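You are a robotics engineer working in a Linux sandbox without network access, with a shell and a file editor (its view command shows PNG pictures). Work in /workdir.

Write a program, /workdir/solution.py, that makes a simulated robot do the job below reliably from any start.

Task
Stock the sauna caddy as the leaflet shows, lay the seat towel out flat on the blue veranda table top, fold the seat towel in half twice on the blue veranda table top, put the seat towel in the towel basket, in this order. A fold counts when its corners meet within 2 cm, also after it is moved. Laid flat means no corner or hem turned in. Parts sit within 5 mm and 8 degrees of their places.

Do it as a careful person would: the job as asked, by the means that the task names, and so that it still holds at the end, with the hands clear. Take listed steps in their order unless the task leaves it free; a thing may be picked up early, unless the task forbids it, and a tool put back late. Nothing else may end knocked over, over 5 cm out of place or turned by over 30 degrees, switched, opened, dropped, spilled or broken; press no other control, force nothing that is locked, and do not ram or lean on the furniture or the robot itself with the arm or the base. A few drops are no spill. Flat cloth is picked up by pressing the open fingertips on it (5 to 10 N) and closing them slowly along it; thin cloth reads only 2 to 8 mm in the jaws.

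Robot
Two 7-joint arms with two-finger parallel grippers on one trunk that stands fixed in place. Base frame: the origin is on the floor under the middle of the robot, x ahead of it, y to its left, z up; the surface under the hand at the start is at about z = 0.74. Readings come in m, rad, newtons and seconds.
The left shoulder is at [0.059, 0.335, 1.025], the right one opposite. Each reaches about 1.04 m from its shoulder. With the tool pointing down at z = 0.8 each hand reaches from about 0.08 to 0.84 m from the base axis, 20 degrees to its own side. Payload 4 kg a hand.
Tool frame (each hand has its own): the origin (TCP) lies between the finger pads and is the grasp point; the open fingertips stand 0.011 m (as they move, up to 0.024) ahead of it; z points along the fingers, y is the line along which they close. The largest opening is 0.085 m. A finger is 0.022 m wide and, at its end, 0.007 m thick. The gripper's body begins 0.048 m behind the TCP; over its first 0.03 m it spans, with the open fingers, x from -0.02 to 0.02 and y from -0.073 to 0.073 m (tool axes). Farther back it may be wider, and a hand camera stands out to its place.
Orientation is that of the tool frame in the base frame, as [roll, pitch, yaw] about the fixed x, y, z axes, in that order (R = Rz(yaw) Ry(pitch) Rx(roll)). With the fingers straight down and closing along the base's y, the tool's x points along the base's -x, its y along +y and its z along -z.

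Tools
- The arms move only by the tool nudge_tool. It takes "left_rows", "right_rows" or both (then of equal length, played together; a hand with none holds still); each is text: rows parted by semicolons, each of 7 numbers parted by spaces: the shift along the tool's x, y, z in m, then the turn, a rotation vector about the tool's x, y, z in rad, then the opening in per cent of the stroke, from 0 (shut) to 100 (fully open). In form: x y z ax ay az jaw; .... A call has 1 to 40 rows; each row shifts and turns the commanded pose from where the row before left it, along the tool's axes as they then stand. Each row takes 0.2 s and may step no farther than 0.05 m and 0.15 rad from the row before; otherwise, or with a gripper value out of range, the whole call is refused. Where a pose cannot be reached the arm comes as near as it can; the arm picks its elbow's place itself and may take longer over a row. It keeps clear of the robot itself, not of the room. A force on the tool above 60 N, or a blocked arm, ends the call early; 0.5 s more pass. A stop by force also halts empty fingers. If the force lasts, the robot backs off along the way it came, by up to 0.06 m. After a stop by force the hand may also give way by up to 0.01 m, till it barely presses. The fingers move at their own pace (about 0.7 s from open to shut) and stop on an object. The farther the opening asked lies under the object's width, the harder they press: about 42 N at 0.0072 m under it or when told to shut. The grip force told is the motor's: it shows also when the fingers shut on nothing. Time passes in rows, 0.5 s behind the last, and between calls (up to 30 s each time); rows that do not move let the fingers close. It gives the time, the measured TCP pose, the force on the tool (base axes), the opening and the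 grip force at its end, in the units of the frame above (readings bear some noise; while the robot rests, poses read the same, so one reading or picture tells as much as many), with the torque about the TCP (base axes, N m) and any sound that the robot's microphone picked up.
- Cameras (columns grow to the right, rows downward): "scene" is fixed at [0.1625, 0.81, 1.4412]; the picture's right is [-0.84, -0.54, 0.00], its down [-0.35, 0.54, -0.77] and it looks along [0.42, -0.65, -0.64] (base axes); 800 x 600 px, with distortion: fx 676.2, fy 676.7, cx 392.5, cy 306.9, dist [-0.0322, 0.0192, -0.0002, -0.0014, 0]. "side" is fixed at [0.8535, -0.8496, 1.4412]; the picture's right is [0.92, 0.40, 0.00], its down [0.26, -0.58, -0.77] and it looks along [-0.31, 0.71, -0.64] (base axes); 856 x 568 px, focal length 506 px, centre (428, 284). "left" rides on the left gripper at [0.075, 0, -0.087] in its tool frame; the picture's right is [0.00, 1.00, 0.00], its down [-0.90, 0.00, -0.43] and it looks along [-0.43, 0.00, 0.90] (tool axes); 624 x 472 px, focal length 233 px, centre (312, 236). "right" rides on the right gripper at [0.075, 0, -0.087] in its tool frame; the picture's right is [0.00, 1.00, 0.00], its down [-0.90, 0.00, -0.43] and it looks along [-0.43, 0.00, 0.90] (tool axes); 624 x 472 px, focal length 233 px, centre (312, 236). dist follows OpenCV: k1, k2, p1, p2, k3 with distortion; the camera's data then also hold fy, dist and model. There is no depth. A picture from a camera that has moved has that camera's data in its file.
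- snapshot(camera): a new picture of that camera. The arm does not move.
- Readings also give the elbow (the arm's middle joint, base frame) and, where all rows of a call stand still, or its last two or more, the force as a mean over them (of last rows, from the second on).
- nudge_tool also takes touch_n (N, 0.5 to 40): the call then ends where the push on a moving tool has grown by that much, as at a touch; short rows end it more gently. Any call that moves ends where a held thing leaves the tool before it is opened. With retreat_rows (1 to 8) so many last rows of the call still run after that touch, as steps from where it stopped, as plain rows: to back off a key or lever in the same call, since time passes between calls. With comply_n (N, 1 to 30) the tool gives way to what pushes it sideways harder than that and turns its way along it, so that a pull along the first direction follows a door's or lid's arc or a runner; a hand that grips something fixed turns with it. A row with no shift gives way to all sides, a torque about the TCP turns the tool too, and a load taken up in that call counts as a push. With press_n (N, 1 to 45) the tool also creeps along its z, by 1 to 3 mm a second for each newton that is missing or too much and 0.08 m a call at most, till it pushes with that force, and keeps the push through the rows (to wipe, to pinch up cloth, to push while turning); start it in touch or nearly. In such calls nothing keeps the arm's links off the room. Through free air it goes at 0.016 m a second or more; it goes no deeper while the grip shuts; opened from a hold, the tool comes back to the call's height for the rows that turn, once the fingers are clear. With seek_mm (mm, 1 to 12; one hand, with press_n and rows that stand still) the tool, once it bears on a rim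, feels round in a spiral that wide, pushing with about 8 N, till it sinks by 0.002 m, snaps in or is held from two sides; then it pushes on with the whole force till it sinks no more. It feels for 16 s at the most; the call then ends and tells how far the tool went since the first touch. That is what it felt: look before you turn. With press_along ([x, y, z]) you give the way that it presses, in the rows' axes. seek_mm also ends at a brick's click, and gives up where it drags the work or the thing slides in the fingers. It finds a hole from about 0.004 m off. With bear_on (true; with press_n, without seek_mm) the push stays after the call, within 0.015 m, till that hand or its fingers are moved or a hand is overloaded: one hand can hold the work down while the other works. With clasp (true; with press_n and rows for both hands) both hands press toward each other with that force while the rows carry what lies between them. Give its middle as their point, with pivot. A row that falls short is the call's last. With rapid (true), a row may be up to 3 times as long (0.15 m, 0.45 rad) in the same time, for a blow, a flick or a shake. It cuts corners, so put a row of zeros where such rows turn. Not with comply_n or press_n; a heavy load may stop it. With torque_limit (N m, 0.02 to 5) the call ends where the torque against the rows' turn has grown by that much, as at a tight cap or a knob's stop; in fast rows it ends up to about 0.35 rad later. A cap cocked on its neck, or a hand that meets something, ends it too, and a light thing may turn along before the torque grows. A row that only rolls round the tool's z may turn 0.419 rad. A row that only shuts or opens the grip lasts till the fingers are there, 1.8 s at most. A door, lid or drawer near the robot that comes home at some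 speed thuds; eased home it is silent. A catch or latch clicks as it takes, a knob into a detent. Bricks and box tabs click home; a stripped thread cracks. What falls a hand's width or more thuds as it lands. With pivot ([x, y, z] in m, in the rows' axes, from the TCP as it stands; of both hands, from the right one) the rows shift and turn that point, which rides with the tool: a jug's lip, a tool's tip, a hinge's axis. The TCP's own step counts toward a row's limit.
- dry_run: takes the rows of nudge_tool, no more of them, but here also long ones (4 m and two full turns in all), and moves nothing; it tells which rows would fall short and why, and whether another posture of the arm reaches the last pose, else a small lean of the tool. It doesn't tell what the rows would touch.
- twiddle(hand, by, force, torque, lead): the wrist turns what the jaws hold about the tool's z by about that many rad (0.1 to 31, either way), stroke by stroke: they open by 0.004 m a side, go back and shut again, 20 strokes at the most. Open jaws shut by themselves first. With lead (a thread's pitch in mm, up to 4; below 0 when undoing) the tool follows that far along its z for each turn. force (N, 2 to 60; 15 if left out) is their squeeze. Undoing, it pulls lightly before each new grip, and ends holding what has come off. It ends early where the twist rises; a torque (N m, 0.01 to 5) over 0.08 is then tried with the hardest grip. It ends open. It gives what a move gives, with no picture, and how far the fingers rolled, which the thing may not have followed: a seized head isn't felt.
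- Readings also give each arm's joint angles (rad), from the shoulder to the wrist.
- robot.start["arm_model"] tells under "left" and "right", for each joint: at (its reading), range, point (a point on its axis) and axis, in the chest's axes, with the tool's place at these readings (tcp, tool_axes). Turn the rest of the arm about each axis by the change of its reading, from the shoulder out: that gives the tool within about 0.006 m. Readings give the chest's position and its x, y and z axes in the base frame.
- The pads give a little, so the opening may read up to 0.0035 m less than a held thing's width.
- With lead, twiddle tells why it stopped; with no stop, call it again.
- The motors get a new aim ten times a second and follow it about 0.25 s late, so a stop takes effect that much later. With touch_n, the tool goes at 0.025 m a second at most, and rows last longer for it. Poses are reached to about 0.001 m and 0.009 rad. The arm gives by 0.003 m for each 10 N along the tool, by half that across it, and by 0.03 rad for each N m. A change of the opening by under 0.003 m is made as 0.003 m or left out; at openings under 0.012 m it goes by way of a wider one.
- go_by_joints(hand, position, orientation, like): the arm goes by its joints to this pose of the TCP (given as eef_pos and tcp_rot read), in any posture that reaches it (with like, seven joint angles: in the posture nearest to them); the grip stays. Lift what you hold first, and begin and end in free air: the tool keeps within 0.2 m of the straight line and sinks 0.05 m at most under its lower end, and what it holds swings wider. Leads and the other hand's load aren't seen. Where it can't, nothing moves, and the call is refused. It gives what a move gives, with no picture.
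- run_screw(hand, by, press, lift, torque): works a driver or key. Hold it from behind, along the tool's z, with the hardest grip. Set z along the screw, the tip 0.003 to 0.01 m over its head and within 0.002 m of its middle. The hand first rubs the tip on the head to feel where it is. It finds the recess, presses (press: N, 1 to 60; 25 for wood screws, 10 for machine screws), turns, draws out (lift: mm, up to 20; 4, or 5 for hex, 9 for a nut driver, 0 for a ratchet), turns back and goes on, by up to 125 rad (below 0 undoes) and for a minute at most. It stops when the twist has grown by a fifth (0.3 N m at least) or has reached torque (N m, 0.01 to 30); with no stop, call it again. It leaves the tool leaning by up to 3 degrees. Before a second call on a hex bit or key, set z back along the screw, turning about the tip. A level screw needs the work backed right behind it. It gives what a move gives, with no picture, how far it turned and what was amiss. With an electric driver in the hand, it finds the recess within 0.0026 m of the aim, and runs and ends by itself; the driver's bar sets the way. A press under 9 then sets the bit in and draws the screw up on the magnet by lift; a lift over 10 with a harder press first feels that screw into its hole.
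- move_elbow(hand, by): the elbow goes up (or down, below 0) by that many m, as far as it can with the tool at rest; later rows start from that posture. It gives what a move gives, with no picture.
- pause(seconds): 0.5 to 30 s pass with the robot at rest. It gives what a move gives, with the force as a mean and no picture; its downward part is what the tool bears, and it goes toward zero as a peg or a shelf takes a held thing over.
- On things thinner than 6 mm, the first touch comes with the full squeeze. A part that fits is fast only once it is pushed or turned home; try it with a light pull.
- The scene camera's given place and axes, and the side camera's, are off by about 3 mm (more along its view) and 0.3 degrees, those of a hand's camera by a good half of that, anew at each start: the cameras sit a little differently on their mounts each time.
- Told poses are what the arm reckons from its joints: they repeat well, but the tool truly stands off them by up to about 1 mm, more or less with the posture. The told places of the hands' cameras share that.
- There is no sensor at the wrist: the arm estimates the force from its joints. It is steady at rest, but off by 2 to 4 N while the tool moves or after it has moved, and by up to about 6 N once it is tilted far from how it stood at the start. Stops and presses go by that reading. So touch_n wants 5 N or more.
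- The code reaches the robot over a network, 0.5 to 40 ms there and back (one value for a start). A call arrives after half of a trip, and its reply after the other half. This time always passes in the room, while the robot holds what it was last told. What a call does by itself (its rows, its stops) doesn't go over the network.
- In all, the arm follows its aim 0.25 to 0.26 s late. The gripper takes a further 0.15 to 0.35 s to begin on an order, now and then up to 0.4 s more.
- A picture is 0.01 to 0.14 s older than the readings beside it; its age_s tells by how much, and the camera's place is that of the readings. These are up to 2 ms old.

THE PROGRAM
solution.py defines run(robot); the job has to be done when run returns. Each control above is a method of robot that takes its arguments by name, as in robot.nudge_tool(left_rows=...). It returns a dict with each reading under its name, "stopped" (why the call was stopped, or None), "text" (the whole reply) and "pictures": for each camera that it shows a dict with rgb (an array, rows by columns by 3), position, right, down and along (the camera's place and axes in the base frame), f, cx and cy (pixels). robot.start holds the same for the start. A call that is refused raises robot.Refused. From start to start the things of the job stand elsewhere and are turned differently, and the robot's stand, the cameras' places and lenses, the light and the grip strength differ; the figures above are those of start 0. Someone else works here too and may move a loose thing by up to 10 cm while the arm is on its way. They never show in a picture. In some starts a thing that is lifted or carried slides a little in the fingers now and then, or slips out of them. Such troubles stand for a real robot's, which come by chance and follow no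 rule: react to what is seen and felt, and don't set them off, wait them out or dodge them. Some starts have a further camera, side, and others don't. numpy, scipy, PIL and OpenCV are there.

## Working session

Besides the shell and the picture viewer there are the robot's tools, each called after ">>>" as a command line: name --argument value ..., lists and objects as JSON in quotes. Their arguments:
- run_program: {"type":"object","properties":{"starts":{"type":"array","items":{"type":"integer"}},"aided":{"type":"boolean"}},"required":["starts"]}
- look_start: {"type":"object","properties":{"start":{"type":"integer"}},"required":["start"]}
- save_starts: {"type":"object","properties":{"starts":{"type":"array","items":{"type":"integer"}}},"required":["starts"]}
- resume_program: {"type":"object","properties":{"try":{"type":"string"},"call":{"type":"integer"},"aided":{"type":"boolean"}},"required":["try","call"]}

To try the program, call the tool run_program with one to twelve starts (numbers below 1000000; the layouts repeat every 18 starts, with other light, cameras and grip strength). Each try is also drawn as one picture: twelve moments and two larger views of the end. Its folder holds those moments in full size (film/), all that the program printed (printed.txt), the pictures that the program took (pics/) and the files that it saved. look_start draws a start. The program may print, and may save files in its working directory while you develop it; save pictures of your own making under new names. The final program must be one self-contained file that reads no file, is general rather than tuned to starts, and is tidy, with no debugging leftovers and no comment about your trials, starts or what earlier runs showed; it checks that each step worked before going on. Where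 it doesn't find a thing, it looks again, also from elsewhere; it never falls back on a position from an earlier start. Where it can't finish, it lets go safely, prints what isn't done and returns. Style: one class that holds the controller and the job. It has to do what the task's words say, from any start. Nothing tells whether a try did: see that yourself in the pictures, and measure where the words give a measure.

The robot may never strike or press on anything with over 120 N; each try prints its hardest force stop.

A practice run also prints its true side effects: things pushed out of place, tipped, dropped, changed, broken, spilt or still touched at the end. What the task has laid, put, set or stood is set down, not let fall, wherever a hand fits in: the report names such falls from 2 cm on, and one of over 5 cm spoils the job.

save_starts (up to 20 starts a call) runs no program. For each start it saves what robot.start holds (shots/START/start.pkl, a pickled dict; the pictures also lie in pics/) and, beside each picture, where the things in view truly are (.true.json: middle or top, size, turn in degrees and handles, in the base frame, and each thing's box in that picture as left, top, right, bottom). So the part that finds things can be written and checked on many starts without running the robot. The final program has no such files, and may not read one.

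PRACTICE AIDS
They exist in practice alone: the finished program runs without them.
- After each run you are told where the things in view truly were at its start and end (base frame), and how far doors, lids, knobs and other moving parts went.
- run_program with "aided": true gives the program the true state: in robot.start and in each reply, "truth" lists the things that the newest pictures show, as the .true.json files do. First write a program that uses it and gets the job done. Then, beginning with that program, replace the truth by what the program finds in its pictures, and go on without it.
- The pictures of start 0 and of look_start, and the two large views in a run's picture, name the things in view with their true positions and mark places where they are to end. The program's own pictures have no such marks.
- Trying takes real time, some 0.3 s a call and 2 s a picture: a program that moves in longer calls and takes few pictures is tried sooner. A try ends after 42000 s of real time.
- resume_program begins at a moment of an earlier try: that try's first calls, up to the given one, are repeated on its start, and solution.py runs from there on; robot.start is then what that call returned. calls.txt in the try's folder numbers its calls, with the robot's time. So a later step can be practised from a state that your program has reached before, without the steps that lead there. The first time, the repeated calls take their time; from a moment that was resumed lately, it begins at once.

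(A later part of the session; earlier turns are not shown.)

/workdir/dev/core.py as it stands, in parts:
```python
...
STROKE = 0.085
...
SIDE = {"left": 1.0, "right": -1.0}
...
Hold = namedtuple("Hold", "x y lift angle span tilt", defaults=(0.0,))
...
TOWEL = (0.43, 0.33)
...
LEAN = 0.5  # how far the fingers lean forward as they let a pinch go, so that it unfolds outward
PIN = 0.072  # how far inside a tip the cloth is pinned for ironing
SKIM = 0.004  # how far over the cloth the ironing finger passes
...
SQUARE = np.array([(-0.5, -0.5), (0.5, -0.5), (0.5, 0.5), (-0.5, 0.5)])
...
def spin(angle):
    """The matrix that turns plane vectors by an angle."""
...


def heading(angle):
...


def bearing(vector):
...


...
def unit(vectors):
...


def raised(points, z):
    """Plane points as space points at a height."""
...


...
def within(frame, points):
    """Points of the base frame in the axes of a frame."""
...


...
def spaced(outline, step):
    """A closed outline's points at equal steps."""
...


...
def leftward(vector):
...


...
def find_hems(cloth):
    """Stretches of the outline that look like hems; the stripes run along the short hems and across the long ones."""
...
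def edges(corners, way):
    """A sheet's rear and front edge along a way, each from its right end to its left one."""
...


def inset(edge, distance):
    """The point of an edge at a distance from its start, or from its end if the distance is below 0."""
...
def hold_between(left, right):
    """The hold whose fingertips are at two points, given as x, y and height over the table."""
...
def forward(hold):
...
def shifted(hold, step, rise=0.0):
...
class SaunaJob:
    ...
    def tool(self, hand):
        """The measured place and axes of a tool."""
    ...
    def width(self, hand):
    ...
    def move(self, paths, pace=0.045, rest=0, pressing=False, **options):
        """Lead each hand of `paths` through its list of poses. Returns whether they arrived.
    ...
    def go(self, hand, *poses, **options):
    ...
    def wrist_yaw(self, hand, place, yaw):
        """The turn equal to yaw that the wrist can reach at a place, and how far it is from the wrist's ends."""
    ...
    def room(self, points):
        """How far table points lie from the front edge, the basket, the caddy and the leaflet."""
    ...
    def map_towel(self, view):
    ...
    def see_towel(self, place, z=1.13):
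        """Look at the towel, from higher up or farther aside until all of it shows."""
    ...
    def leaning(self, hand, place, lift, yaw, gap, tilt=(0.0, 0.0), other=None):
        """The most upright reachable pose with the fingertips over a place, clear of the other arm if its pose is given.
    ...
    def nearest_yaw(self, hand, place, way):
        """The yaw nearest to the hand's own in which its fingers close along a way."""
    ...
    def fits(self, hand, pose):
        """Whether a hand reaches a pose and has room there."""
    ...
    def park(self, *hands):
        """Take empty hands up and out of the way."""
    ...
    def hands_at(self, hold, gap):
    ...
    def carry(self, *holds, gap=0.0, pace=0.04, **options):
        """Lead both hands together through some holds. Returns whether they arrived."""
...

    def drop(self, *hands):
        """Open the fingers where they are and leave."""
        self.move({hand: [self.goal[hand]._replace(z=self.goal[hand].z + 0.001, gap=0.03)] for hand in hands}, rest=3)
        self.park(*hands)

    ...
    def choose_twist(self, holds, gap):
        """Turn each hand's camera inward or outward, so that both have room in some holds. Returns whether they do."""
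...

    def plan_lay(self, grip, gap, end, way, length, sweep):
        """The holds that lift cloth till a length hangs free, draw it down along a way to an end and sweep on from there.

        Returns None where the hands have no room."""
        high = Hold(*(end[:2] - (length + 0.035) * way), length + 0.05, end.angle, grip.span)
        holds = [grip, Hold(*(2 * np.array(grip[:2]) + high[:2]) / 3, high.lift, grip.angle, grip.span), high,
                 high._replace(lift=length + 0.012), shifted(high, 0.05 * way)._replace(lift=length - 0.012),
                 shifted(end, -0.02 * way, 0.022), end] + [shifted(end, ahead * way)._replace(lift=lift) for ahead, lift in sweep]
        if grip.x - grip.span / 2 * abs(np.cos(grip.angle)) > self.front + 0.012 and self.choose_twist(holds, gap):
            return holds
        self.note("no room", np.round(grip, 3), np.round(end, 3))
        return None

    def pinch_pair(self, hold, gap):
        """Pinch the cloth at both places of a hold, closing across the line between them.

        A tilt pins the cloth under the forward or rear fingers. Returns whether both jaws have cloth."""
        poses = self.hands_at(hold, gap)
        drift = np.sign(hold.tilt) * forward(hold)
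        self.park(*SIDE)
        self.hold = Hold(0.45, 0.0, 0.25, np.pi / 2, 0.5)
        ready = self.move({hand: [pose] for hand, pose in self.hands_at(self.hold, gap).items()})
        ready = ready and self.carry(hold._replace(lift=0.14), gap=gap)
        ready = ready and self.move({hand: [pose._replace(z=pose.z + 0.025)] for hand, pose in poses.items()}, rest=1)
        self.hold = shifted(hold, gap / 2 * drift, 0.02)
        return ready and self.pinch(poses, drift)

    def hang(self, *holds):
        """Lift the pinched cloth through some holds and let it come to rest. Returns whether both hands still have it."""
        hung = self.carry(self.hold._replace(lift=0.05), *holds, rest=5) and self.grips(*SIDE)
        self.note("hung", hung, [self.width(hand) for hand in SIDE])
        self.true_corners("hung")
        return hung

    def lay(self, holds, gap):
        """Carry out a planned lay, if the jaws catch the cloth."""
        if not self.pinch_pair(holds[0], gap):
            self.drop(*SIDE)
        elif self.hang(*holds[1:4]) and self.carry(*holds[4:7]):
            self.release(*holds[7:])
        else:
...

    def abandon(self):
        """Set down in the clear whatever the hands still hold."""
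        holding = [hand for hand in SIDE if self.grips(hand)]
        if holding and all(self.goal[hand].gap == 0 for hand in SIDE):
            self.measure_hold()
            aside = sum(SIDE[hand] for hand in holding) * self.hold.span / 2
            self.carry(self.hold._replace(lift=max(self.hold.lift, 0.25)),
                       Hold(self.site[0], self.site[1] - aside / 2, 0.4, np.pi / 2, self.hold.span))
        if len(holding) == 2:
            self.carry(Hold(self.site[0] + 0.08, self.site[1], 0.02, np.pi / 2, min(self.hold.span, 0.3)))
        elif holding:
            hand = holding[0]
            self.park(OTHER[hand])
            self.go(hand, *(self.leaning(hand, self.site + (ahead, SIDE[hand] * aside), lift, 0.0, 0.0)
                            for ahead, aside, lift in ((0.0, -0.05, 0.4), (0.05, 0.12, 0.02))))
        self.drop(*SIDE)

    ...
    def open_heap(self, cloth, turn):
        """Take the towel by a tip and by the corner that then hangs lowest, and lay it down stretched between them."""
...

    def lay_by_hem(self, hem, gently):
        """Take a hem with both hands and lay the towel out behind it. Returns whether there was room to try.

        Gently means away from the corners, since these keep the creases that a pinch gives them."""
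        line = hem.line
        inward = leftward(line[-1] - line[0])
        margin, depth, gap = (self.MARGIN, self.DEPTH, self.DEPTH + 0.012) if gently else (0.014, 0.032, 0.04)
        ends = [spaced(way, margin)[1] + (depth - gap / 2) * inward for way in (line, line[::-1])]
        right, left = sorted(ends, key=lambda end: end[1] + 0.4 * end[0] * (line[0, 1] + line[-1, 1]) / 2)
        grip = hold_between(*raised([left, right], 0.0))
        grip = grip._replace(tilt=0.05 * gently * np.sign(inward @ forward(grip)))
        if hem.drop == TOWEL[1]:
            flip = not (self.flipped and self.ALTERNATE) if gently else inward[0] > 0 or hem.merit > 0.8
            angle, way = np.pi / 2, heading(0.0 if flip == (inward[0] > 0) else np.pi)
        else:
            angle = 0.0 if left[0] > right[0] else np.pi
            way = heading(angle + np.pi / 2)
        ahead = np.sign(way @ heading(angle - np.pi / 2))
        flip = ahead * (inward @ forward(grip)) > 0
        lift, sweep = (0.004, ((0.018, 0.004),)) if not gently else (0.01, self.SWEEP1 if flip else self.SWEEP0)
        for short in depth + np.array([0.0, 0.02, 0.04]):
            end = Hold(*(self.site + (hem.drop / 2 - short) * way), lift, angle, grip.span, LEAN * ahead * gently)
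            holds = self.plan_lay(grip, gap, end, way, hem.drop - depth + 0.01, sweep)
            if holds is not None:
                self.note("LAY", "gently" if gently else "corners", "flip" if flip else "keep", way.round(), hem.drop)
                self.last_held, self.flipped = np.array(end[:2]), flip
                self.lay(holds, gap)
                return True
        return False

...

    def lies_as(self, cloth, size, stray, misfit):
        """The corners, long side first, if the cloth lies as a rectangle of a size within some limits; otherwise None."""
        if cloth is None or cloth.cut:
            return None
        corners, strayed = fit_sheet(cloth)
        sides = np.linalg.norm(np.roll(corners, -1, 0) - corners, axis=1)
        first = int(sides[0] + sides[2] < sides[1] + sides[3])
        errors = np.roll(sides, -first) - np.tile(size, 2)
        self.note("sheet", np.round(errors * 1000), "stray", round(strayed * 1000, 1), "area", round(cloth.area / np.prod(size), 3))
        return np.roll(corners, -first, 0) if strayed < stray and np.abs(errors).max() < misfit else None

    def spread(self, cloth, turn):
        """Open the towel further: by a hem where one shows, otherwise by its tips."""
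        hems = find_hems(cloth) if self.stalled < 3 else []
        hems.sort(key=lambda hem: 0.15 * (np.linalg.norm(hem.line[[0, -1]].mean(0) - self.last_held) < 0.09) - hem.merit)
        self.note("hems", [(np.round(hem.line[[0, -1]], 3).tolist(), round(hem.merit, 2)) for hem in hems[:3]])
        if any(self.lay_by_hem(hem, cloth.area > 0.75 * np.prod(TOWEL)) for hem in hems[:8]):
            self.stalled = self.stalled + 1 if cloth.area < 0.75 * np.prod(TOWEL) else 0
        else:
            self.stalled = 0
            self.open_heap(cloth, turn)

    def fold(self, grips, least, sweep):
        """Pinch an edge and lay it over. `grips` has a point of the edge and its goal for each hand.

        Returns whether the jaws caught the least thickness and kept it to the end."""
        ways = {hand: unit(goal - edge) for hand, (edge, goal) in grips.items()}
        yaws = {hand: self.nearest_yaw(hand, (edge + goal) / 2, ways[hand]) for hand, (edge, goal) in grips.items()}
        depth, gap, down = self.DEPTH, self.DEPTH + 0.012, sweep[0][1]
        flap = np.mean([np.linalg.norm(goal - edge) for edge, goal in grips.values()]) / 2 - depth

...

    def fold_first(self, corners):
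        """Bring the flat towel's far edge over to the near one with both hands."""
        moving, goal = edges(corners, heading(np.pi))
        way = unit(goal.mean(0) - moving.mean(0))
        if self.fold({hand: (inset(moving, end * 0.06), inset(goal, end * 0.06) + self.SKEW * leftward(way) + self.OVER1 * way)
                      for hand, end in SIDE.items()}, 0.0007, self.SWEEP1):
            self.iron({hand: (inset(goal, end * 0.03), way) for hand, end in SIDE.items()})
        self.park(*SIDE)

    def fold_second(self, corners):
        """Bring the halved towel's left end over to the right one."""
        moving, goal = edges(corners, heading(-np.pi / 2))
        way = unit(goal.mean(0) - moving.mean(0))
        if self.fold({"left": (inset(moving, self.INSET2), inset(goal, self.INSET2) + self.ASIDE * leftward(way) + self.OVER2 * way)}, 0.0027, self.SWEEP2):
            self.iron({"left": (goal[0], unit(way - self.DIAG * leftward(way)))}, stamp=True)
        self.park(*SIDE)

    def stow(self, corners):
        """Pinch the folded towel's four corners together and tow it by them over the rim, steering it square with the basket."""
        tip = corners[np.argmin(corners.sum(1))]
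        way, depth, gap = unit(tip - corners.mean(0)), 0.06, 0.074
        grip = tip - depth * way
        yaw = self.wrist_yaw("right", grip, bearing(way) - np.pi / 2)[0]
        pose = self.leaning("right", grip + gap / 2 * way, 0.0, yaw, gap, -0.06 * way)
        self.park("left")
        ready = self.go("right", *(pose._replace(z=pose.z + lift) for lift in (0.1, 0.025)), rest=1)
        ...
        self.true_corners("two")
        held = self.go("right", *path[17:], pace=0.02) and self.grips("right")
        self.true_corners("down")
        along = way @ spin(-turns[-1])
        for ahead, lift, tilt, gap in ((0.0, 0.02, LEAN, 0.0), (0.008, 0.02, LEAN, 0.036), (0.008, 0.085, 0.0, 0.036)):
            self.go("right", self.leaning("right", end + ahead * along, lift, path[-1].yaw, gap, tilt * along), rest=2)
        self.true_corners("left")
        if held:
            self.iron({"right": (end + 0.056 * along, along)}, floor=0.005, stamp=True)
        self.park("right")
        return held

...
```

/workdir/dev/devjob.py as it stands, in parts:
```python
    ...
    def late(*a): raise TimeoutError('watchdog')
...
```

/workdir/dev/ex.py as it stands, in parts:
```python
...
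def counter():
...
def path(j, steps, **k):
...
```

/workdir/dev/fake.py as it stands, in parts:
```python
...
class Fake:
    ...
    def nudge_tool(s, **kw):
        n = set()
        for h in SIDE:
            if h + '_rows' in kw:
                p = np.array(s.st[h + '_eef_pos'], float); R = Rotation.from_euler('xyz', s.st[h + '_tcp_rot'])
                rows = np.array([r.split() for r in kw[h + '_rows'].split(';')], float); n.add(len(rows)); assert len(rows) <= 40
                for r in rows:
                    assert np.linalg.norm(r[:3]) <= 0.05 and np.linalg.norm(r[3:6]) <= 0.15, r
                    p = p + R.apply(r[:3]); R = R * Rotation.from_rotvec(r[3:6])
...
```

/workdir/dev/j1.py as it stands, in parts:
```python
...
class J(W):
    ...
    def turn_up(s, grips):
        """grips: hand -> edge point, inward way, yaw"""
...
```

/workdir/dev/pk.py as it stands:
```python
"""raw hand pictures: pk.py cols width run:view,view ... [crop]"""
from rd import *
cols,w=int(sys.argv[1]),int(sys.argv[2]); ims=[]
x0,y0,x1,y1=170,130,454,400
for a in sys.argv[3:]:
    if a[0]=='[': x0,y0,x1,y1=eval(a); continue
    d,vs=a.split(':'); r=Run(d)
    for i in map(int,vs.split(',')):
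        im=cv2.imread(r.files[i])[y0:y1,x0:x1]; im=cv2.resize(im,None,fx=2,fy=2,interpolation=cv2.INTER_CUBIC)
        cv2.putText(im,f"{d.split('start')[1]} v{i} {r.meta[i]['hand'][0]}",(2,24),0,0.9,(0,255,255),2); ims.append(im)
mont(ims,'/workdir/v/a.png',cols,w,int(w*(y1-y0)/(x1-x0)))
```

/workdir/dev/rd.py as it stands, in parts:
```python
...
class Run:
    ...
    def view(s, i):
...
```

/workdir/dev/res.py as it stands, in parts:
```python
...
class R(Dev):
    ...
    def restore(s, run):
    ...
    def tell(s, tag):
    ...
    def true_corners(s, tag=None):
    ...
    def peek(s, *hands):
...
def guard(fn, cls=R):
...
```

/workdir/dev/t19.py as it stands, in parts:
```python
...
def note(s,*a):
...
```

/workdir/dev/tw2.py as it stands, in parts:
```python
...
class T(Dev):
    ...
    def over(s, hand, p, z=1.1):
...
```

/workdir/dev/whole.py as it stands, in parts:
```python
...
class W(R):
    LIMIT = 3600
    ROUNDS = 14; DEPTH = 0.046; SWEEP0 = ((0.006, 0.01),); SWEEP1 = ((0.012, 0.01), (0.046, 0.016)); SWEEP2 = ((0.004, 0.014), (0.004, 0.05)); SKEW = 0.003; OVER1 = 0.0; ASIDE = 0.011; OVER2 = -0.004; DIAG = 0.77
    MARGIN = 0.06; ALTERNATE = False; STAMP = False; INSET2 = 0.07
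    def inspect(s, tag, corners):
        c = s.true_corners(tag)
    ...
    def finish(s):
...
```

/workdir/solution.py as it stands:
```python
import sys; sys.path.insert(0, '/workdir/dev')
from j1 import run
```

```bash
cd /workdir/dev; tail -n +6 ../runs/086_start11/log.txt | cut -c1-200; python pk.py 8 200 086_start11:1,3,5,7,9,11,13,15,2,4,6,8,10,12,14,15,16,17,18,19,20,21,22,23
```

```text
[0 v-1 t392 r0] VAR {'IN1': 0.016, 'IN2': 0.04}
[2 v0 t393 r2] T round open 0.99 top 0.751 [[0.32, 0.268, 0.744], [0.321, -0.161, 0.75], [0.653, -0.158, 0.749], [0.655, 0.273, 0.744]]
[2 v0 t393 r2] sheet [ 5. -0. -1.  4.] stray 5.3 area 1.018
[6 v0 t403 r20] level {'left': np.float64(0.0003659241332810703), 'right': np.float64(-0.00023407586671897462)}
[7 v0 t406 r34] w [(0.0349, 3.6), (0.0346, 4.1)]
[10 v2 t406 r37] C p [[324, 271, 3], [324, -161, 9], [633, -155, 17], [650, 261, 5]] 0.76
[11 v2 t413 r61] w [(0.0259, 3.1), (0.0252, 2.6)]
[14 v4 t413 r63] C p [[324, 271, 3], [324, -161, 9], [621, -153, 17], [636, 261, 5]] 0.761
[15 v4 t416 r75] w [(0.0025, -2.0), (0.0022, 0.3)]
[18 v6 t416 r77] C p [[330, 275, 3], [323, -158, 9], [634, -154, 14], [636, 262, 1]] 0.759
[19 v6 t418 r85] eased [0.0025, 0.0022]
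[22 v8 t418 r87] C pinched [[332, 276, 3], [322, -157, 9], [635, -153, 30], [636, 262, 16]] 0.773
[25 v8 t424 r116] C down [[333, 283, 0], [321, -154, 8], [340, -155, 20], [345, 255, 8]] 0.767
[29 v10 t425 r125] C open [[329, 281, 3], [320, -152, 11], [328, -151, 28], [344, 257, 6]] 0.771
[34 v12 t427 r135] C left [[329, 281, 3], [317, -153, 0], [316, -156, 5], [320, 256, 20]] 0.761
[39 v15 t433 r142] T round open 0.52 top 0.761 [[0.329, 0.281, 0.744], [0.317, -0.153, 0.741], [0.316, -0.156, 0.746], [0.32, 0.256, 0.761]]
[40 v15 t433 r143] C half [[329, 281, 3], [317, -153, 0], [316, -156, 5], [320, 256, 20]] 0.761
[40 v15 t433 r143] == half [ 6. 32.]
[40 v15 t433 r143] AT half 40
[40 v15 t433 r143] sheet [ 8. -1.  8. 14.] stray 20.1 area 1.062
[43 v15 t440 r150] level {'left': np.float64(0.0001752138334032427)}
[44 v15 t443 r160] w [(0.0335, 1.2)]
[46 v16 t443 r161] C p [[330, 264, 12], [317, -153, 0], [316, -156, 5], [320, 248, 23]] 0.764
[47 v16 t446 r171] w [(0.0241, 1.8)]
[49 v17 t446 r172] C p [[331, 255, 11], [317, -153, 0], [316, -156, 5], [318, 251, 21]] 0.765
[50 v17 t449 r187] w [(0.0029, -0.7)]
[52 v18 t449 r189] C p [[336, 260, 8], [315, -140, 0], [314, -143, 5], [324, 247, 25]] 0.771
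[53 v18 t451 r203] eased [0.0029]
[55 v19 t451 r205] C pinched [[334, 260, 22], [315, -140, 0], [314, -143, 5], [319, 243, 38]] 0.785
[58 v19 t458 r251] C down [[352, -141, 14], [314, -139, 0], [313, -142, 2], [344, -165, 13]] 0.778
[61 v20 t459 r261] C open [[352, -140, 9], [314, -137, 0], [313, -140, 1], [331, -172, 1]] 0.776
[65 v21 t461 r272] C left [[359, -169, 9], [314, -138, 0], [313, -142, 3], [323, -176, 0]] 0.776
[69 v23 t468 r279] T round open 0.26 top 0.776 [[0.359, -0.169, 0.75], [0.314, -0.138, 0.741], [0.313, -0.142, 0.744], [0.323, -0.176, 0.741]]
[70 v23 t468 r280] C quarter [[359, -169, 9], [314, -138, 0], [313, -142, 3], [323, -176, 0]] 0.776
[70 v23 t468 r280] == quarter 55
[70 v23 t468 r280] AT quarter 70
```

View /workdir/v/a.png

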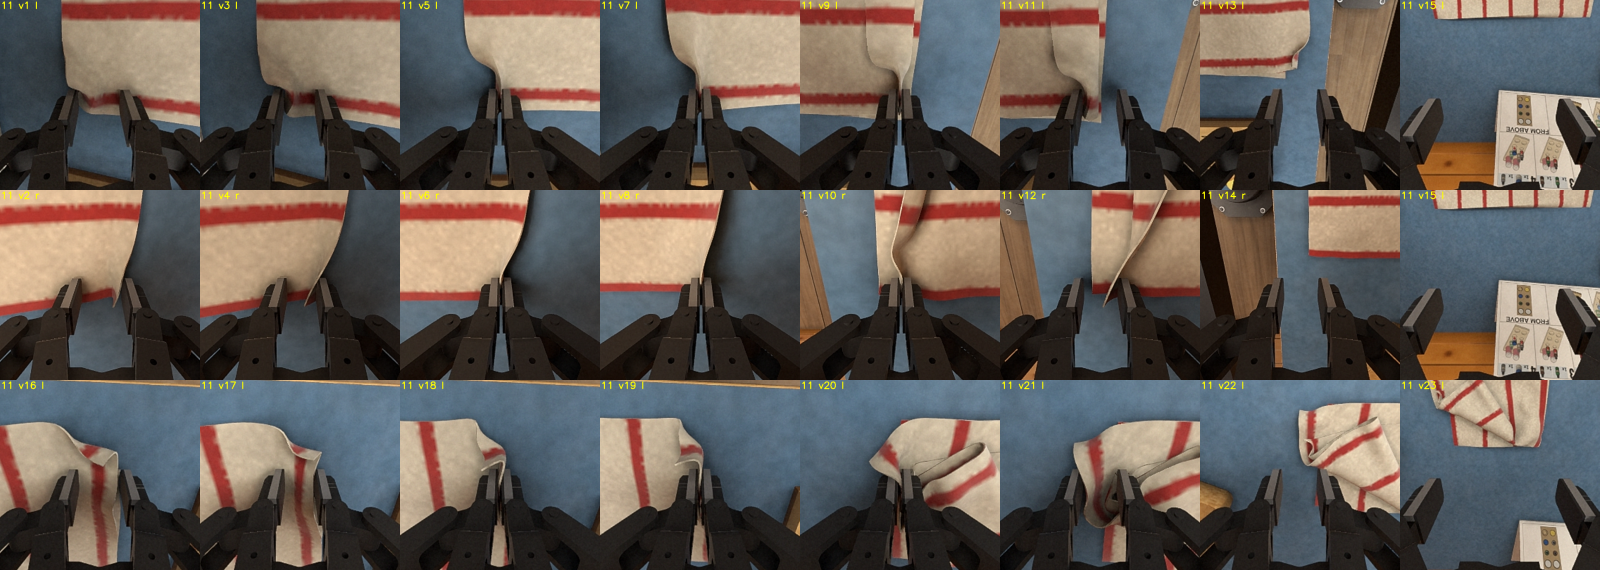

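```bash
cd /workdir/dev
python - <<'E'
s=open('core.py').read()
a=s.index("    def drop(self, *hands):")
s=s[:a]+'''    def turn_up(self, at, floor=LAYER):
        """Turn a hem up like a page and take it by its faces. Returns whether all hands have cloth.

        The inner finger pins the cloth while the outer one lifts its edge. `at` gives the hands' poses
        by their distance inside the hem, their height, their inward tilt and their opening."""
        def poses(outer, inner, lift, rise):
            lean = rise / np.hypot(inner - outer + 0.007, rise)
            return at((outer + inner) / 2, lift, -lean, (inner - outer) / np.sqrt(1 - lean ** 2))

        pin, clear = self.JPIN, floor + 0.002
        steps = [(outer, pin, min(z, floor) - 0.003 - 0.1 * z, z - floor) for outer, z in PAGE_TURN]
        steps += [(LIP + 0.002, pin, clear, 0.005)] + [(LIP, inner, clear, 0.0) for inner in np.arange(pin - 0.004, LIP + 0.003, -0.006)]
        steps = [poses(*step) for step in steps + [(LIP + 0.002, LIP + 0.002, clear, 0.0)] * 3]
        steps += [at(LIP + 0.002, clear + rise, 0.0, 0.0) for rise in (0.0, 0.0, 0.003, 0.008, 0.015)]
        first = poses(PAGE_TURN[0][0], pin, 0.0, -floor)
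        if not self.move({hand: [pose._replace(z=pose.z + 0.025)] for hand, pose in first.items()}, rest=1):
            return False
        paths = {}
        for hand, pose in first.items():
            self.go(hand, pose._replace(z=pose.z - 0.006), touch_n=6)
            level = self.tool(hand)[0][2] - pose.z
            self.note("level", hand, round(level, 4))
            paths[hand] = [late[hand]._replace(z=late[hand].z + level, gap=step[hand].gap) for late, step in zip(steps[:1] + steps, steps)]
        self.move(paths, rest=1)
        self.note("eased", [self.width(hand) for hand in first])
        self.peek(*first)
        return self.grips(*first)

'''+s[a:]
s=s.replace('''PIN = 0.072''','''LAYER = 0.0024
LIP = 0.018  # how much of a hem stands between the fingers once it is turned up
PAGE_TURN = np.array([(-12, 0), (-8, 0), (-4, 0), (0, 0), (3, 0), (6, 4), (9, 8), (12, 12), (15, 12), (18, 11.5), (21, 11), (21, 11)]) / 1000
PIN = 0.072''')
a=s.index("    def plan_lay(self"); b=s.index("    def abandon(self):")
s=s[:a]+'''    def plan_lay(self, grip, gap, end, way, length, sweep):
        """The holds that lift cloth till a length hangs free, draw it down along a way to an end and sweep on from there.

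        Returns None where the hands have no room."""
        high = Hold(*(end[:2] - (length + 0.035) * way), length + 0.05, end.angle, grip.span)
        holds = [grip, Hold(*(2 * np.array(grip[:2]) + high[:2]) / 3, high.lift, grip.angle, grip.span), high,
                 high._replace(lift=length + 0.012), shifted(high, 0.05 * way)._replace(lift=length - 0.012),
                 shifted(end, -0.02 * way, 0.022), end] + [shifted(end, ahead * way)._replace(lift=lift) for ahead, lift in sweep]
        if grip.x - grip.span / 2 * abs(np.cos(grip.angle)) > self.front + 0.012 and self.choose_twist(holds, gap):
            return holds
        self.note("no room", np.round(grip, 3), np.round(end, 3))
        return None

    def take_hem(self, hold, inward):
        """Take a hem at both places of a hold. Returns whether both jaws have cloth."""
        def at(along, lift, tilt, gap):
            return self.hands_at(shifted(hold, along * inward, lift)._replace(tilt=tilt * np.sign(inward @ forward(hold))), gap)

        gap = self.JPIN - PAGE_TURN[0][0]
        self.park(*SIDE)
        self.hold = Hold(0.45, 0.0, 0.25, np.pi / 2, 0.5)
        ready = self.move({hand: [pose] for hand, pose in self.hands_at(self.hold, gap).items()})
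        ready = ready and self.carry(shifted(hold, LIP * inward, 0.14), gap=gap)
        self.hold = shifted(hold, LIP * inward, 0.02)
        return ready and self.turn_up(at)

    def hang(self, *holds):
        """Lift the pinched cloth through some holds and let it come to rest. Returns whether both hands still have it."""
        hung = self.carry(self.hold._replace(lift=0.05), *holds, rest=5) and self.grips(*SIDE)
        self.note("hung", hung, [self.width(hand) for hand in SIDE])
        self.true_corners("hung")
        return hung

    def fling(self, way):
        """Draw hanging cloth along a way so briskly that its free hem lands behind. Returns whether the hands got there."""
        holds = [shifted(self.hold, ahead * way, -down) for ahead, down in self.FLING]
        self.hold = holds[-1]
        return self.move({hand: [self.hands_at(hold, 0.0)[hand] for hold in holds] for hand in SIDE}, pace=0.149, rapid=True)

    def lay(self, holds, inward, way, briskly):
        """Carry out a planned lay, if the jaws catch the cloth."""
        if not self.take_hem(holds[0], inward):
            self.drop(*SIDE)
        elif self.hang(*holds[1:4]) and (self.fling(way) if briskly else self.carry(holds[4])) and self.carry(*holds[5:7]):
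            self.release(*holds[7:])
        else:
            self.abandon()

    def release(self, hold, *sweep):
        """Open the fingers on the way to a hold, sweep on through more holds, and leave."""
        self.true_corners("down")
        self.carry(hold, gap=0.03, rest=3)
        if sweep:
            self.carry(*sweep, gap=0.03, pace=0.012)
        self.carry(self.hold._replace(lift=0.15, tilt=0.0), gap=0.03)
        self.park(*SIDE)

'''+s[b:]
a=s.index("    def lay_by_hem(self"); b=s.index("    def lies_as(self")
s=s[:a]+'''    def lay_by_hem(self, hem, flip):
        """Take a hem with both hands and lay the towel out behind it, turned over or not. Returns whether there was room."""
        line = hem.line
        inward = leftward(line[-1] - line[0])
        ends = [spaced(way, self.MARGIN)[1] for way in (line, line[::-1])]
        right, left = sorted(ends, key=lambda end: end[1] + 0.4 * end[0] * (line[0, 1] + line[-1, 1]) / 2)
        grip = hold_between(*raised([left, right], 0.0))
        inward = forward(grip) * np.sign(inward @ forward(grip))
        if hem.drop == TOWEL[1]:
            angle, way = np.pi / 2, heading(0.0 if flip == (inward[0] > 0) else np.pi)
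        else:
            angle = 0.0 if left[0] > right[0] else np.pi
            way = heading(angle + np.pi / 2)
        flip = (way @ heading(angle - np.pi / 2)) * (inward @ forward(grip)) > 0
        for short in LIP + np.array([0.0, 0.02, 0.04]):
            end = Hold(*(self.site + (hem.drop / 2 - short) * way), 0.01, angle, grip.span)
            holds = self.plan_lay(grip, 0.04, end, way, hem.drop - LIP, self.SWEEP0)
            if holds is not None:
                self.note("LAY", "j", "flip" if flip else "keep", way.round(), hem.drop)
                self.last_held, self.flipped = np.array(end[:2]), flip
                self.lay(holds, inward, way, self.BRISK[int(flip)])
                return True
        return False

    def stroke(self, hand, tip, way, floor):
        """The poses of a pinned stroke toward a tip, by opening, push and slope; None where the hand has no room."""
        for swerve, turn in product((0.0, 0.35, -0.35, 0.7, -0.7), (0.0, np.pi)):
            along = way @ spin(swerve)
            yaw, slack = self.wrist_yaw(hand, tip, self.nearest_yaw(hand, tip, along) + turn)

            def pose(gap, lift, rise):
                return self.leaning(hand, tip + (gap / 2 - PIN) * along, floor + lift + min(rise, 0.0), yaw, gap,
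                                    rise / np.hypot(gap + 0.007, rise) * along)

            if slack > 0.08 and (floor or all(self.fits(hand, pose(gap, 0.0, 0.004)) for gap in (0.014, STROKE))):
                return pose
        return None

    def iron(self, tips, floor=0.0):
        """Flatten tips of the cloth: one finger pins it, and as the jaws open the other one skims outward over the tip.

        `tips` has, for each hand, the point where a tip belongs, the way outward, and how deep it is turned in.
        The outer finger rises as it meets a turned-in tip, to turn it like a page, and ends by pressing it down."""
        strokes = {hand: self.stroke(hand, tip, way, floor) for hand, (tip, way, _) in tips.items()}
        strokes = {hand: pose for hand, pose in strokes.items() if pose}
        self.note("iron", list(strokes), [round(1000 * tips[hand][2]) for hand in strokes])
        gaps = np.arange(0.012, PIN - 0.004, 0.004)
        if not strokes or not self.move({hand: [pose(gaps[0], lift, SKIM) for lift in (0.1, 0.03)]
                                         for hand, pose in strokes.items()}, rest=1):
            return
        paths = {}
        for hand, pose in strokes.items():
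            self.go(hand, pose(gaps[0], -0.004, SKIM), touch_n=6)
            level = self.tool(hand)[0][2] - pose(gaps[0], 0.0, SKIM).z - 0.002
            self.note("level", hand, round(level + 0.002, 4))
            cut = tips[hand][2]
            rises = np.interp(gaps + 0.007 - PIN + 2 * cut, (0.003, 0.012), (self.LOW, 0.011)) if cut else np.full(len(gaps), SKIM)
            steps = list(zip(gaps, rises)) + [(gaps[-1], rise) for rise in (rises[-1], SKIM, 0.0, -0.003, -0.005, -0.005)]
            steps += [(gaps[-1] - shut, -0.005) for shut in self.ARCH] + [(gaps[-1] - self.ARCH[-1], rise) for rise in (-0.005, SKIM)]
            paths[hand] = [pose(gap, level, rise)._replace(gap=next_gap) for (gap, rise), (next_gap, _) in zip(steps[:1] + steps, steps)]
        self.move(paths, rest=2)
        self.peek(*strokes)
        for lift in (0.03, 0.1):
            self.move({hand: [pose(steps[-1][0], lift, SKIM)] for hand, pose in strokes.items()})

    def smooth(self, cloth, corners, least):
        """Iron those corners of the flat towel that lack some least length, two at a time."""
        self.park(*SIDE)
        for edge in edges(corners, heading(0.0)):
            cuts = cdist(edge, cloth.outline).min(1)
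            self.iron({hand: (tip, unit(np.sign(within(np.r_[corners.mean(0), bearing(edge[1] - edge[0])], tip)) @ spin(-bearing(edge[1] - edge[0]))),
                              max(cut, 0.014) * (cut > 0.007))
                       for hand, tip, cut in zip(("right", "left"), edge, cuts) if cut >= least})
            self.peek(*SIDE)
        self.park(*SIDE)

'''+s[b:]
a=s.index("    def spread(self, cloth"); b=s.index("    def fold(self, grips")
s=s[:a]+'''    def spread(self, cloth, turn, flip):
        """Open the towel further: by a hem where one shows, otherwise by its tips."""
        def cost(hem):
            again = np.linalg.norm(hem.line[[0, -1]].mean(0) - self.last_held) < 0.09
            return 0.15 * (again != self.flipped) - hem.merit + flip * (0.5 * (hem.drop == TOWEL[0]) - 2 * hem.line[:, 0].mean())

        hems = sorted(find_hems(cloth) if self.stalled < 3 else [], key=cost)
        self.note("hems", [(np.round(hem.line[[0, -1]], 3).tolist(), round(hem.merit, 2)) for hem in hems[:3]])
        if any(self.lay_by_hem(hem, flip) or self.lay_by_hem(hem, not flip) and not flip for hem in hems[:8]):
            self.stalled = self.stalled + 1 if cloth.area < 0.75 * np.prod(TOWEL) else 0
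        else:
            self.stalled = 0
            self.open_heap(cloth, turn)

    def fold_lip(self, grips, floor):
        """Turn an edge up and lay it over. `grips` has a point of the edge and its goal for each hand.

        Returns whether the jaws caught it and kept it to the end."""
        ways = {hand: unit(goal - edge) for hand, (edge, goal) in grips.items()}
        yaws = {hand: self.nearest_yaw(hand, (edge + goal) / 2, ways[hand]) for hand, (edge, goal) in grips.items()}
        flap = np.mean([np.linalg.norm(goal - edge) for edge, goal in grips.values()]) / 2 - LIP

        def at(along, lift, tilt, gap, share=0.0):
            return {hand: self.leaning(hand, edge + share * (goal - edge) + along * ways[hand], lift, yaws[hand], gap, tilt * ways[hand])
                    for hand, (edge, goal) in grips.items()}

        def lead(*points, **options):
            return self.move({hand: [at(*point)[hand] for point in points] for hand in grips}, **options)

        self.park(*SIDE)
        if not (lead((LIP, 0.12, 0.0, 0.058)) and self.turn_up(at, floor)):
            self.drop(*grips)
            return False
        self.true_corners("pinched")
        held = lead(*((-flap * np.cos(swing), 0.85 * flap * np.sin(swing), 0.0, 0.0, 0.5) for swing in np.arange(0.5, 2.4, 0.3)),
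                    pace=0.03, rest=1) and self.grips(*grips)
        down = 2 * floor + 0.005
        held = lead((-LIP - 0.012, 0.035, 0.0, 0.0, 1), (-LIP, down, 0.0, 0.0, 1), pace=0.015, rest=1) and held
        self.true_corners("down")
        self.peek(*grips)
        lead((0.012 - LIP, down, 0.0, 0.028, 1), rest=3)
        lead((0.034 - LIP, down, 0.0, 0.028, 1), pace=0.012)
        lead((0.034 - LIP, 0.1, 0.0, 0.028, 1))
        self.true_corners("left")
        return held

'''+s[b:]
a=s.index("    def fold_first(self"); b=s.index("    def stow(self")
s=s[:a]+'''    def fold_first(self, corners):
        """Bring the flat towel's far edge over to the near one with both hands."""
        moving, goal = edges(corners, heading(np.pi))
        way = unit(goal.mean(0) - moving.mean(0))
        if self.fold_lip({hand: (inset(moving, end * self.INSET1), inset(goal, end * (self.INSET1 - self.TAUT)) + self.SKEW * leftward(way) + self.OVER1 * way)
                          for hand, end in SIDE.items()}, LAYER):
            self.iron({hand: (tip, unit(way - SIDE[hand] * leftward(way)), 0.0) for hand, tip in zip(SIDE, goal)}, LAYER)
        self.park(*SIDE)

    def fold_second(self, corners):
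        """Bring the halved towel's left end over to the right one."""
        moving, goal = edges(corners, heading(-np.pi / 2))
        way = unit(goal.mean(0) - moving.mean(0))
        grips = {"left": (inset(moving, self.INSET2), inset(goal, self.INSET2) + self.ASIDE * leftward(way) + self.OVER2 * way)}
        if self.fold_lip(grips, 2 * LAYER) if self.LIP2 else self.fold(grips, 0.0038, self.SWEEP2):
            self.iron({"left": (goal[0], unit(way - self.DIAG * leftward(way)), 0.0)}, 2 * LAYER)
        self.park(*SIDE)

'''+s[b:]
s=s.replace('''self.iron({"right": (end + 0.056 * along, along)}, floor=0.005, stamp=True)''','''self.iron({"right": (end + 0.056 * along, along, 0.0)}, 0.005)''')
open('core.py','w').write(s)
E
cat > j2.py <<'E'
"""lip lays and folds from a resumed state"""
from whole import *
def main(j):
    k = counter(); v = VARIANTS[k % len(VARIANTS)]
    j.restore(v.get('FROM', '012_start11')); j.__dict__.update(v); j.note('VAR', v); place = j.site
    for step in v['DO'].split() + ['']:
        cloth = j.see_towel(place); j.tell('round')
        if step in ('flip', 'keep'): j.spread(cloth, 0, step == 'flip')
        if step == 'smooth': j.smooth(cloth, j.lies_as(cloth, TOWEL, 0.06, 0.06), 0.0)
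        if step == 'first': j.fold_first(j.lies_as(cloth, TOWEL, 0.06, 0.06)); j.inspect('half', None)
        if step == 'second': j.fold_second(j.lies_as(cloth, (TOWEL[0], TOWEL[1] / 2), 0.06, 0.06)); j.inspect('quarter', None)
        if step == 'stow' and j.stow(j.lies_as(cloth, np.array(TOWEL) / 2, 0.06, 0.06)): return j.finish()
VARIANTS = eval(open('/workdir/dev/variants.txt').read())
run = guard(main, W)
E
python - <<'E'
s=open('/workdir/dev/whole.py').read()
a=s.index("    ROUNDS = 14"); b=s.index("    def inspect")
s=s[:a]+'''    ROUNDS = 14; DEPTH = 0.046; SWEEP0 = ((0.012, 0.008), (0.034, 0.006)); SWEEP2 = ((0.004, 0.014), (0.004, 0.05)); SKEW = 0.0; OVER1 = -0.003; ASIDE = 0.011; OVER2 = -0.004; DIAG = 0.77
    MARGIN = 0.04; INSET1 = 0.035; TAUT = 0.002; INSET2 = 0.07; JPIN = 0.046; LOW = 0.0015; ARCH = (0.0,); LIP2 = False; BRISK = (False, True)
    FLING = ((0.12, 0.02), (0.22, 0.09), (0.28, 0.19), (0.31, 0.25))
'''+s[b:]
open('/workdir/dev/whole.py','w').write(s)
E
echo "[dict(DO='flip'), dict(DO='first', ARCH=(0.004,0.008,0.012))]" > variants.txt; echo 0 > count.txt
sed -i 's/from .* import run/from j2 import run/' ../solution.py
cat > /tmp/fk2.py <<'E'
import sys,os,importlib; sys.path.insert(0,'/workdir/dev'); os.chdir('/tmp')
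from fake import *
import res, j2
res.R.true_corners=lambda s,*a: np.array([[324,-54,741],[326,-56,756],[653,-54,760],[660,-50,747]])/1000
res.R.save=lambda s:None
r=Run('085_start11'); v0=r.view(0)
res.R.see_towel=lambda s,p,z=1: s.map_towel(v0)
res.R.lies_as=lambda s,p,size,*a: np.roll(s.site+SQUARE*np.array(size)[::-1],-1,0)
k=open('/workdir/dev/count.txt').read()
j2.VARIANTS=[dict(DO=sys.argv[1],**eval(sys.argv[2] if len(sys.argv)>2 else '{}'))]; j2.run(Fake())
open('/workdir/dev/count.txt','w').write(k)
print(''.join(open('log.txt').readlines()[5:])[-1500:],flush=True); os._exit(0)
E
sed -i 's/assert np.linalg.norm(r\[:3\]) <= 0.05 and/assert np.linalg.norm(r[:3]) <= 0.05 * (1 + 2 * kw.get("rapid", 0)) and/' fake.py
python /tmp/fk2.py 'flip keep smooth first second stow' | cut -c1-160
```

```text
0 r1] level left -0.004
[58 v11 t0 r1] level left -0.006
[59 v11 t0 r1] level right -0.006
[60 v11 t0 r1] eased [0.005, 0.005]
[69 v15 t0 r1] iron ['left', 'right'] [0, 0]
[71 v15 t0 r1] level left -0.004
[72 v15 t0 r1] level right -0.004
[78 v17 t0 r1] == half [15. 15.]
[78 v17 t0 r1] AT half 78
[81 v17 t0 r1] touch left [ 0.478  0.224  0.761  0.026 -0.    -0.05   0.058] -0.006
[82 v17 t0 r1] shut [(0.005, [0.0, 0.0, 0.0])]
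[83 v17 t0 r1] eased [0.005]
[91 v20 t0 r1] iron ['left'] [0]
[93 v20 t0 r1] level left -0.004
[98 v21 t0 r1] == quarter 336
[98 v21 t0 r1] AT quarter 98
[101 v21 t0 r1] touch right [ 0.421 -0.065  0.757 -3.796  0.    -0.06   0.074] -0.006
[102 v21 t0 r1] shut [(0.005, [0.0, 0.0, 0.0])]
[103 v21 t0 r1] eased [0.005]
[104 v22 t0 r2] tow -61 -62 [[0.444, -0.035], [0.4, -0.154], [0.406, -0.27], [0.463, -0.381], [0.571, -0.488]]
[110 v22 t0 r2] iron ['right'] [0]
[112 v22 t0 r2] level right -0.004
[120 v24 t0 r2] Traceback (most recent call last):
  File "/workdir/dev/res.py", line 38, in run
    try: fn(j)
         ~~^^^
  File "/workdir/dev/j2.py", line 12, in main
    if step == 'stow' and j.stow(j.lies_as(cloth, np.array(TOWEL) / 2, 0.06, 0.06)): return j.finish()
                                                                                            ~~~~~~~~^^
  File "/workdir/dev/whole.py", line 19, in finish
    way = unit(c.mean(0)[:2] - t['centre'][:2])
                               ~^^^^^^^^^^
TypeError: 'NoneType' object is not subscriptable
```

>>> resume_program --try "015_start11" --call 224 --aided true

```text
start 11: the program ran to its end; ended at 429 s after 22 calls; force stops 0; side effects: none; picture: runs/087_start11/film.png
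truly, at the start (base frame, m): sauna caddy middle [0.518, 0.431, 0.751], turned -89.0 degrees; brown scent bottle middle [0.473, 0.252, 0.785], turned -10.0 degrees; green scent bottle middle [0.456, 0.054, 0.785], turned 76.0 degrees; grey scent bottle middle [0.583, 0.138, 0.785], turned 20.0 degrees; foot balm pot middle [0.299, 0.191, 0.766], turned 135.0 degrees; round yellow soap middle [0.364, 0.019, 0.758], turned -65.0 degrees; round bath brush middle [0.482, 0.181, 0.773], turned -59.0 degrees; berry cordial can middle [0.591, 0.212, 0.786], turned 46.0 degrees; berry cordial can middle [0.641, -0.006, 0.786], turned 26.0 degrees; seat towel middle [0.446, -0.115, 0.759], its own corners [[0.456, -0.01, 0.741], [0.511, -0.158, 0.741], [0.392, -0.23, 0.742], [0.347, -0.063, 0.756]], 27% lying open; blue veranda table top top [0.62, -0.05, 0.74], turned -90.0 degrees; towel basket top [0.538, -0.43, 0.745], turned -114.0 degrees; towel basket middle [0.538, -0.43, 0.76], turned -114.0 degrees; sauna caddy leaflet middle [0.83, 0.223, 0.873], turned -95.0 degrees
truly, at the end (base frame, m): sauna caddy middle [0.518, 0.431, 0.751], turned -89.0 degrees; brown scent bottle middle [0.561, 0.468, 0.793], turned -92.0 degrees; green scent bottle middle [0.563, 0.397, 0.793], turned 136.0 degrees; grey scent bottle middle [0.483, 0.466, 0.793], turned 19.0 degrees; foot balm pot middle [0.484, 0.395, 0.774], turned 135.0 degrees; round yellow soap middle [0.405, 0.463, 0.766], turned -65.0 degrees; round bath brush middle [0.407, 0.393, 0.781], turned -59.0 degrees; berry cordial can middle [0.639, 0.399, 0.794], turned 39.0 degrees; berry cordial can middle [0.637, 0.47, 0.794], turned 25.0 degrees; seat towel middle [0.43, 0.026, 0.741], its own corners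 [[0.586, 0.243, 0.745], [0.587, -0.192, 0.741], [0.35, -0.188, 0.752], [0.348, 0.235, 0.743]], 86% lying open; blue veranda table top top [0.62, -0.05, 0.74], turned -90.0 degrees; towel basket top [0.538, -0.43, 0.745], turned -114.0 degrees; towel basket middle [0.538, -0.43, 0.76], turned -114.0 degrees
```

>>> resume_program --try "015_start11" --call 224 --aided true

```text
start 11: the program ran to its end; ended at 440 s after 32 calls; force stops 0; side effects: none; picture: runs/088_start11/film.png
truly, at the start (base frame, m): sauna caddy middle [0.518, 0.431, 0.751], turned -89.0 degrees; brown scent bottle middle [0.473, 0.252, 0.785], turned -10.0 degrees; green scent bottle middle [0.456, 0.054, 0.785], turned 76.0 degrees; grey scent bottle middle [0.583, 0.138, 0.785], turned 20.0 degrees; foot balm pot middle [0.299, 0.191, 0.766], turned 135.0 degrees; round yellow soap middle [0.364, 0.019, 0.758], turned -65.0 degrees; round bath brush middle [0.482, 0.181, 0.773], turned -59.0 degrees; berry cordial can middle [0.591, 0.212, 0.786], turned 46.0 degrees; berry cordial can middle [0.641, -0.006, 0.786], turned 26.0 degrees; seat towel middle [0.446, -0.115, 0.759], its own corners [[0.456, -0.01, 0.741], [0.511, -0.158, 0.741], [0.392, -0.23, 0.742], [0.347, -0.063, 0.756]], 27% lying open; blue veranda table top top [0.62, -0.05, 0.74], turned -90.0 degrees; towel basket top [0.538, -0.43, 0.745], turned -114.0 degrees; towel basket middle [0.538, -0.43, 0.76], turned -114.0 degrees; sauna caddy leaflet middle [0.83, 0.223, 0.873], turned -95.0 degrees
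truly, at the end (base frame, m): sauna caddy middle [0.518, 0.431, 0.751], turned -89.0 degrees; brown scent bottle middle [0.561, 0.468, 0.793], turned -92.0 degrees; green scent bottle middle [0.563, 0.397, 0.793], turned 136.0 degrees; grey scent bottle middle [0.483, 0.466, 0.793], turned 19.0 degrees; foot balm pot middle [0.484, 0.395, 0.774], turned 135.0 degrees; round yellow soap middle [0.405, 0.463, 0.766], turned -65.0 degrees; round bath brush middle [0.407, 0.393, 0.781], turned -59.0 degrees; berry cordial can middle [0.639, 0.399, 0.794], turned 39.0 degrees; berry cordial can middle [0.637, 0.47, 0.794], turned 25.0 degrees; seat towel middle [0.401, 0.056, 0.743], its own corners [[0.335, 0.269, 0.745], [0.323, -0.153, 0.741], [0.326, -0.155, 0.742], [0.315, 0.262, 0.754]], 51% lying open; blue veranda table top top [0.62, -0.05, 0.74], turned -90.0 degrees; towel basket top [0.538, -0.43, 0.745], turned -114.0 degrees; towel basket middle [0.538, -0.43, 0.76], turned -114.0 degrees
```

```bash
cd /workdir/dev; for r in 087 088; do tail -n +6 ../runs/${r}_start11/log.txt | cut -c1-200; done; python pk.py 8 200 087_start11:1,2,3,3,3,3,3,3 088_start11:1,2,3,4,5,6,7,7
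```

```text
[0 v-1 t392 r0] VAR {'DO': 'flip'}
[2 v0 t393 r2] T round open 0.99 top 0.751 [[0.32, 0.268, 0.744], [0.321, -0.161, 0.75], [0.653, -0.158, 0.749], [0.655, 0.273, 0.744]]
[2 v0 t393 r2] hems [([[0.658, -0.159], [0.655, 0.275]], np.float64(0.96)), ([[0.658, -0.159], [0.661, 0.242]], np.float64(0.76)), ([[0.325, 0.269], [0.322, -0.162]], np.float64(0.99))]
[2 v0 t393 r2] LAY j flip [-1.  0.] 0.33
[7 v0 t404 r16] level left -0.0001
[8 v0 t406 r21] level right -0.0004
[9 v0 t412 r50] eased [0.0022, 0.0022]
[12 v2 t416 r71] hung True [0.0022, 0.0022]
[13 v2 t416 r72] C hung [[674, 239, 0], [673, -189, 6], [681, -187, 338], [706, 221, 320]] 1.079
[16 v2 t420 r93] C down [[604, 238, 4], [599, -194, 0], [340, -189, 25], [356, 224, 2]] 0.766
[22 v3 t429 r114] T round open 0.86 top 0.755 [[0.586, 0.243, 0.745], [0.587, -0.192, 0.741], [0.35, -0.188, 0.752], [0.348, 0.235, 0.743]]
[0 v-1 t392 r0] VAR {'DO': 'first', 'ARCH': (0.004, 0.008, 0.012)}
[2 v0 t393 r2] T round open 0.99 top 0.751 [[0.32, 0.268, 0.744], [0.321, -0.161, 0.75], [0.653, -0.158, 0.749], [0.655, 0.273, 0.744]]
[2 v0 t393 r2] sheet [ 5. -0. -1.  4.] stray 5.3 area 1.018
[6 v0 t401 r12] level left 0.0002
[7 v0 t404 r19] level right -0.0003
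[8 v0 t410 r49] eased [0.0104, 0.0022]
[11 v2 t410 r52] C pinched [[328, 275, 3], [322, -157, 9], [633, -155, 24], [648, 257, 19]] 0.773
[14 v2 t416 r79] C down [[326, 273, 4], [320, -157, 8], [336, -157, 21], [357, 255, 18]] 0.77
[20 v4 t419 r96] C left [[322, 273, 3], [319, -157, 4], [324, -158, 8], [323, 255, 25]] 0.766
[20 v4 t419 r96] iron ['left', 'right'] [0, 0]
[22 v4 t424 r104] level left -0.0004
[23 v4 t426 r112] level right -0.0005
  [27] STOP stopped in row 2 (left hand): the held thing left the tool; the commanded pose is now the measured one
[30 v6 t438 r167] C half [[335, 269, 4], [323, -153, 0], [326, -155, 1], [315, 262, 13]] 0.758
[30 v6 t438 r167] == half [ 4. 23.]
[30 v6 t438 r167] AT half 30
[32 v7 t440 r170] T round open 0.51 top 0.758 [[0.335, 0.269, 0.745], [0.323, -0.153, 0.741], [0.326, -0.155, 0.742], [0.315, 0.262, 0.754]]
```

View /workdir/v/a.png

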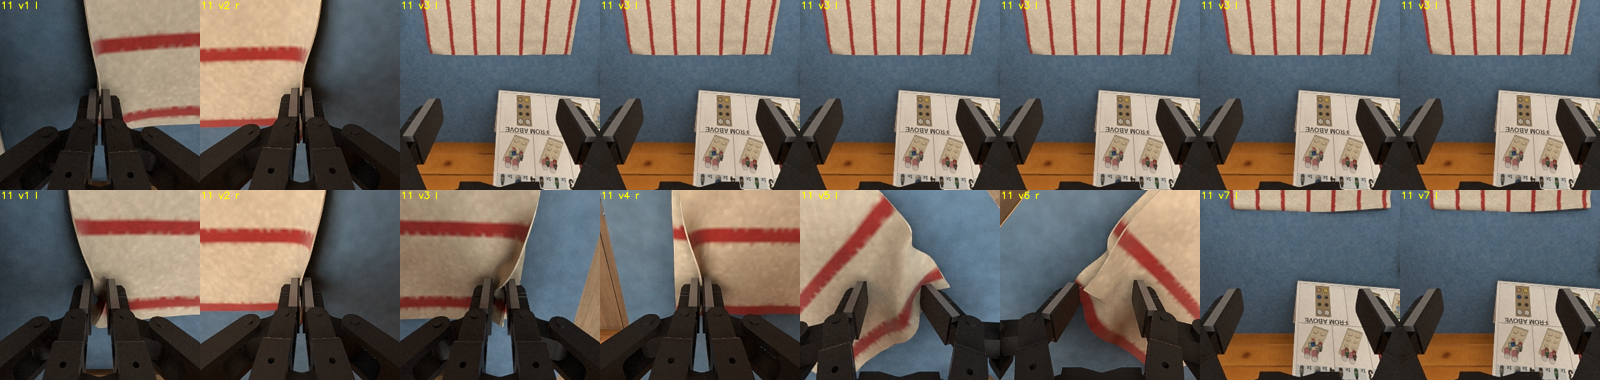

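```bash
cd /workdir/dev
sed -i 's/SWEEP0 = ((0.012, 0.008), (0.034, 0.006))/SWEEP0 = ((0.012, 0.009), (0.034, 0.009))/; s/MARGIN = 0.04; INSET1 = 0.035/MARGIN = 0.06; INSET1 = 0.06/; s/BRISK = (False, True)/BRISK = (False, False)/' whole.py
echo "[dict(DO='first second', LIP2=True, ASIDE=0.005, OVER2=0.0)]" > variants.txt; echo 0 > count.txt
```

```text
(no output)
```

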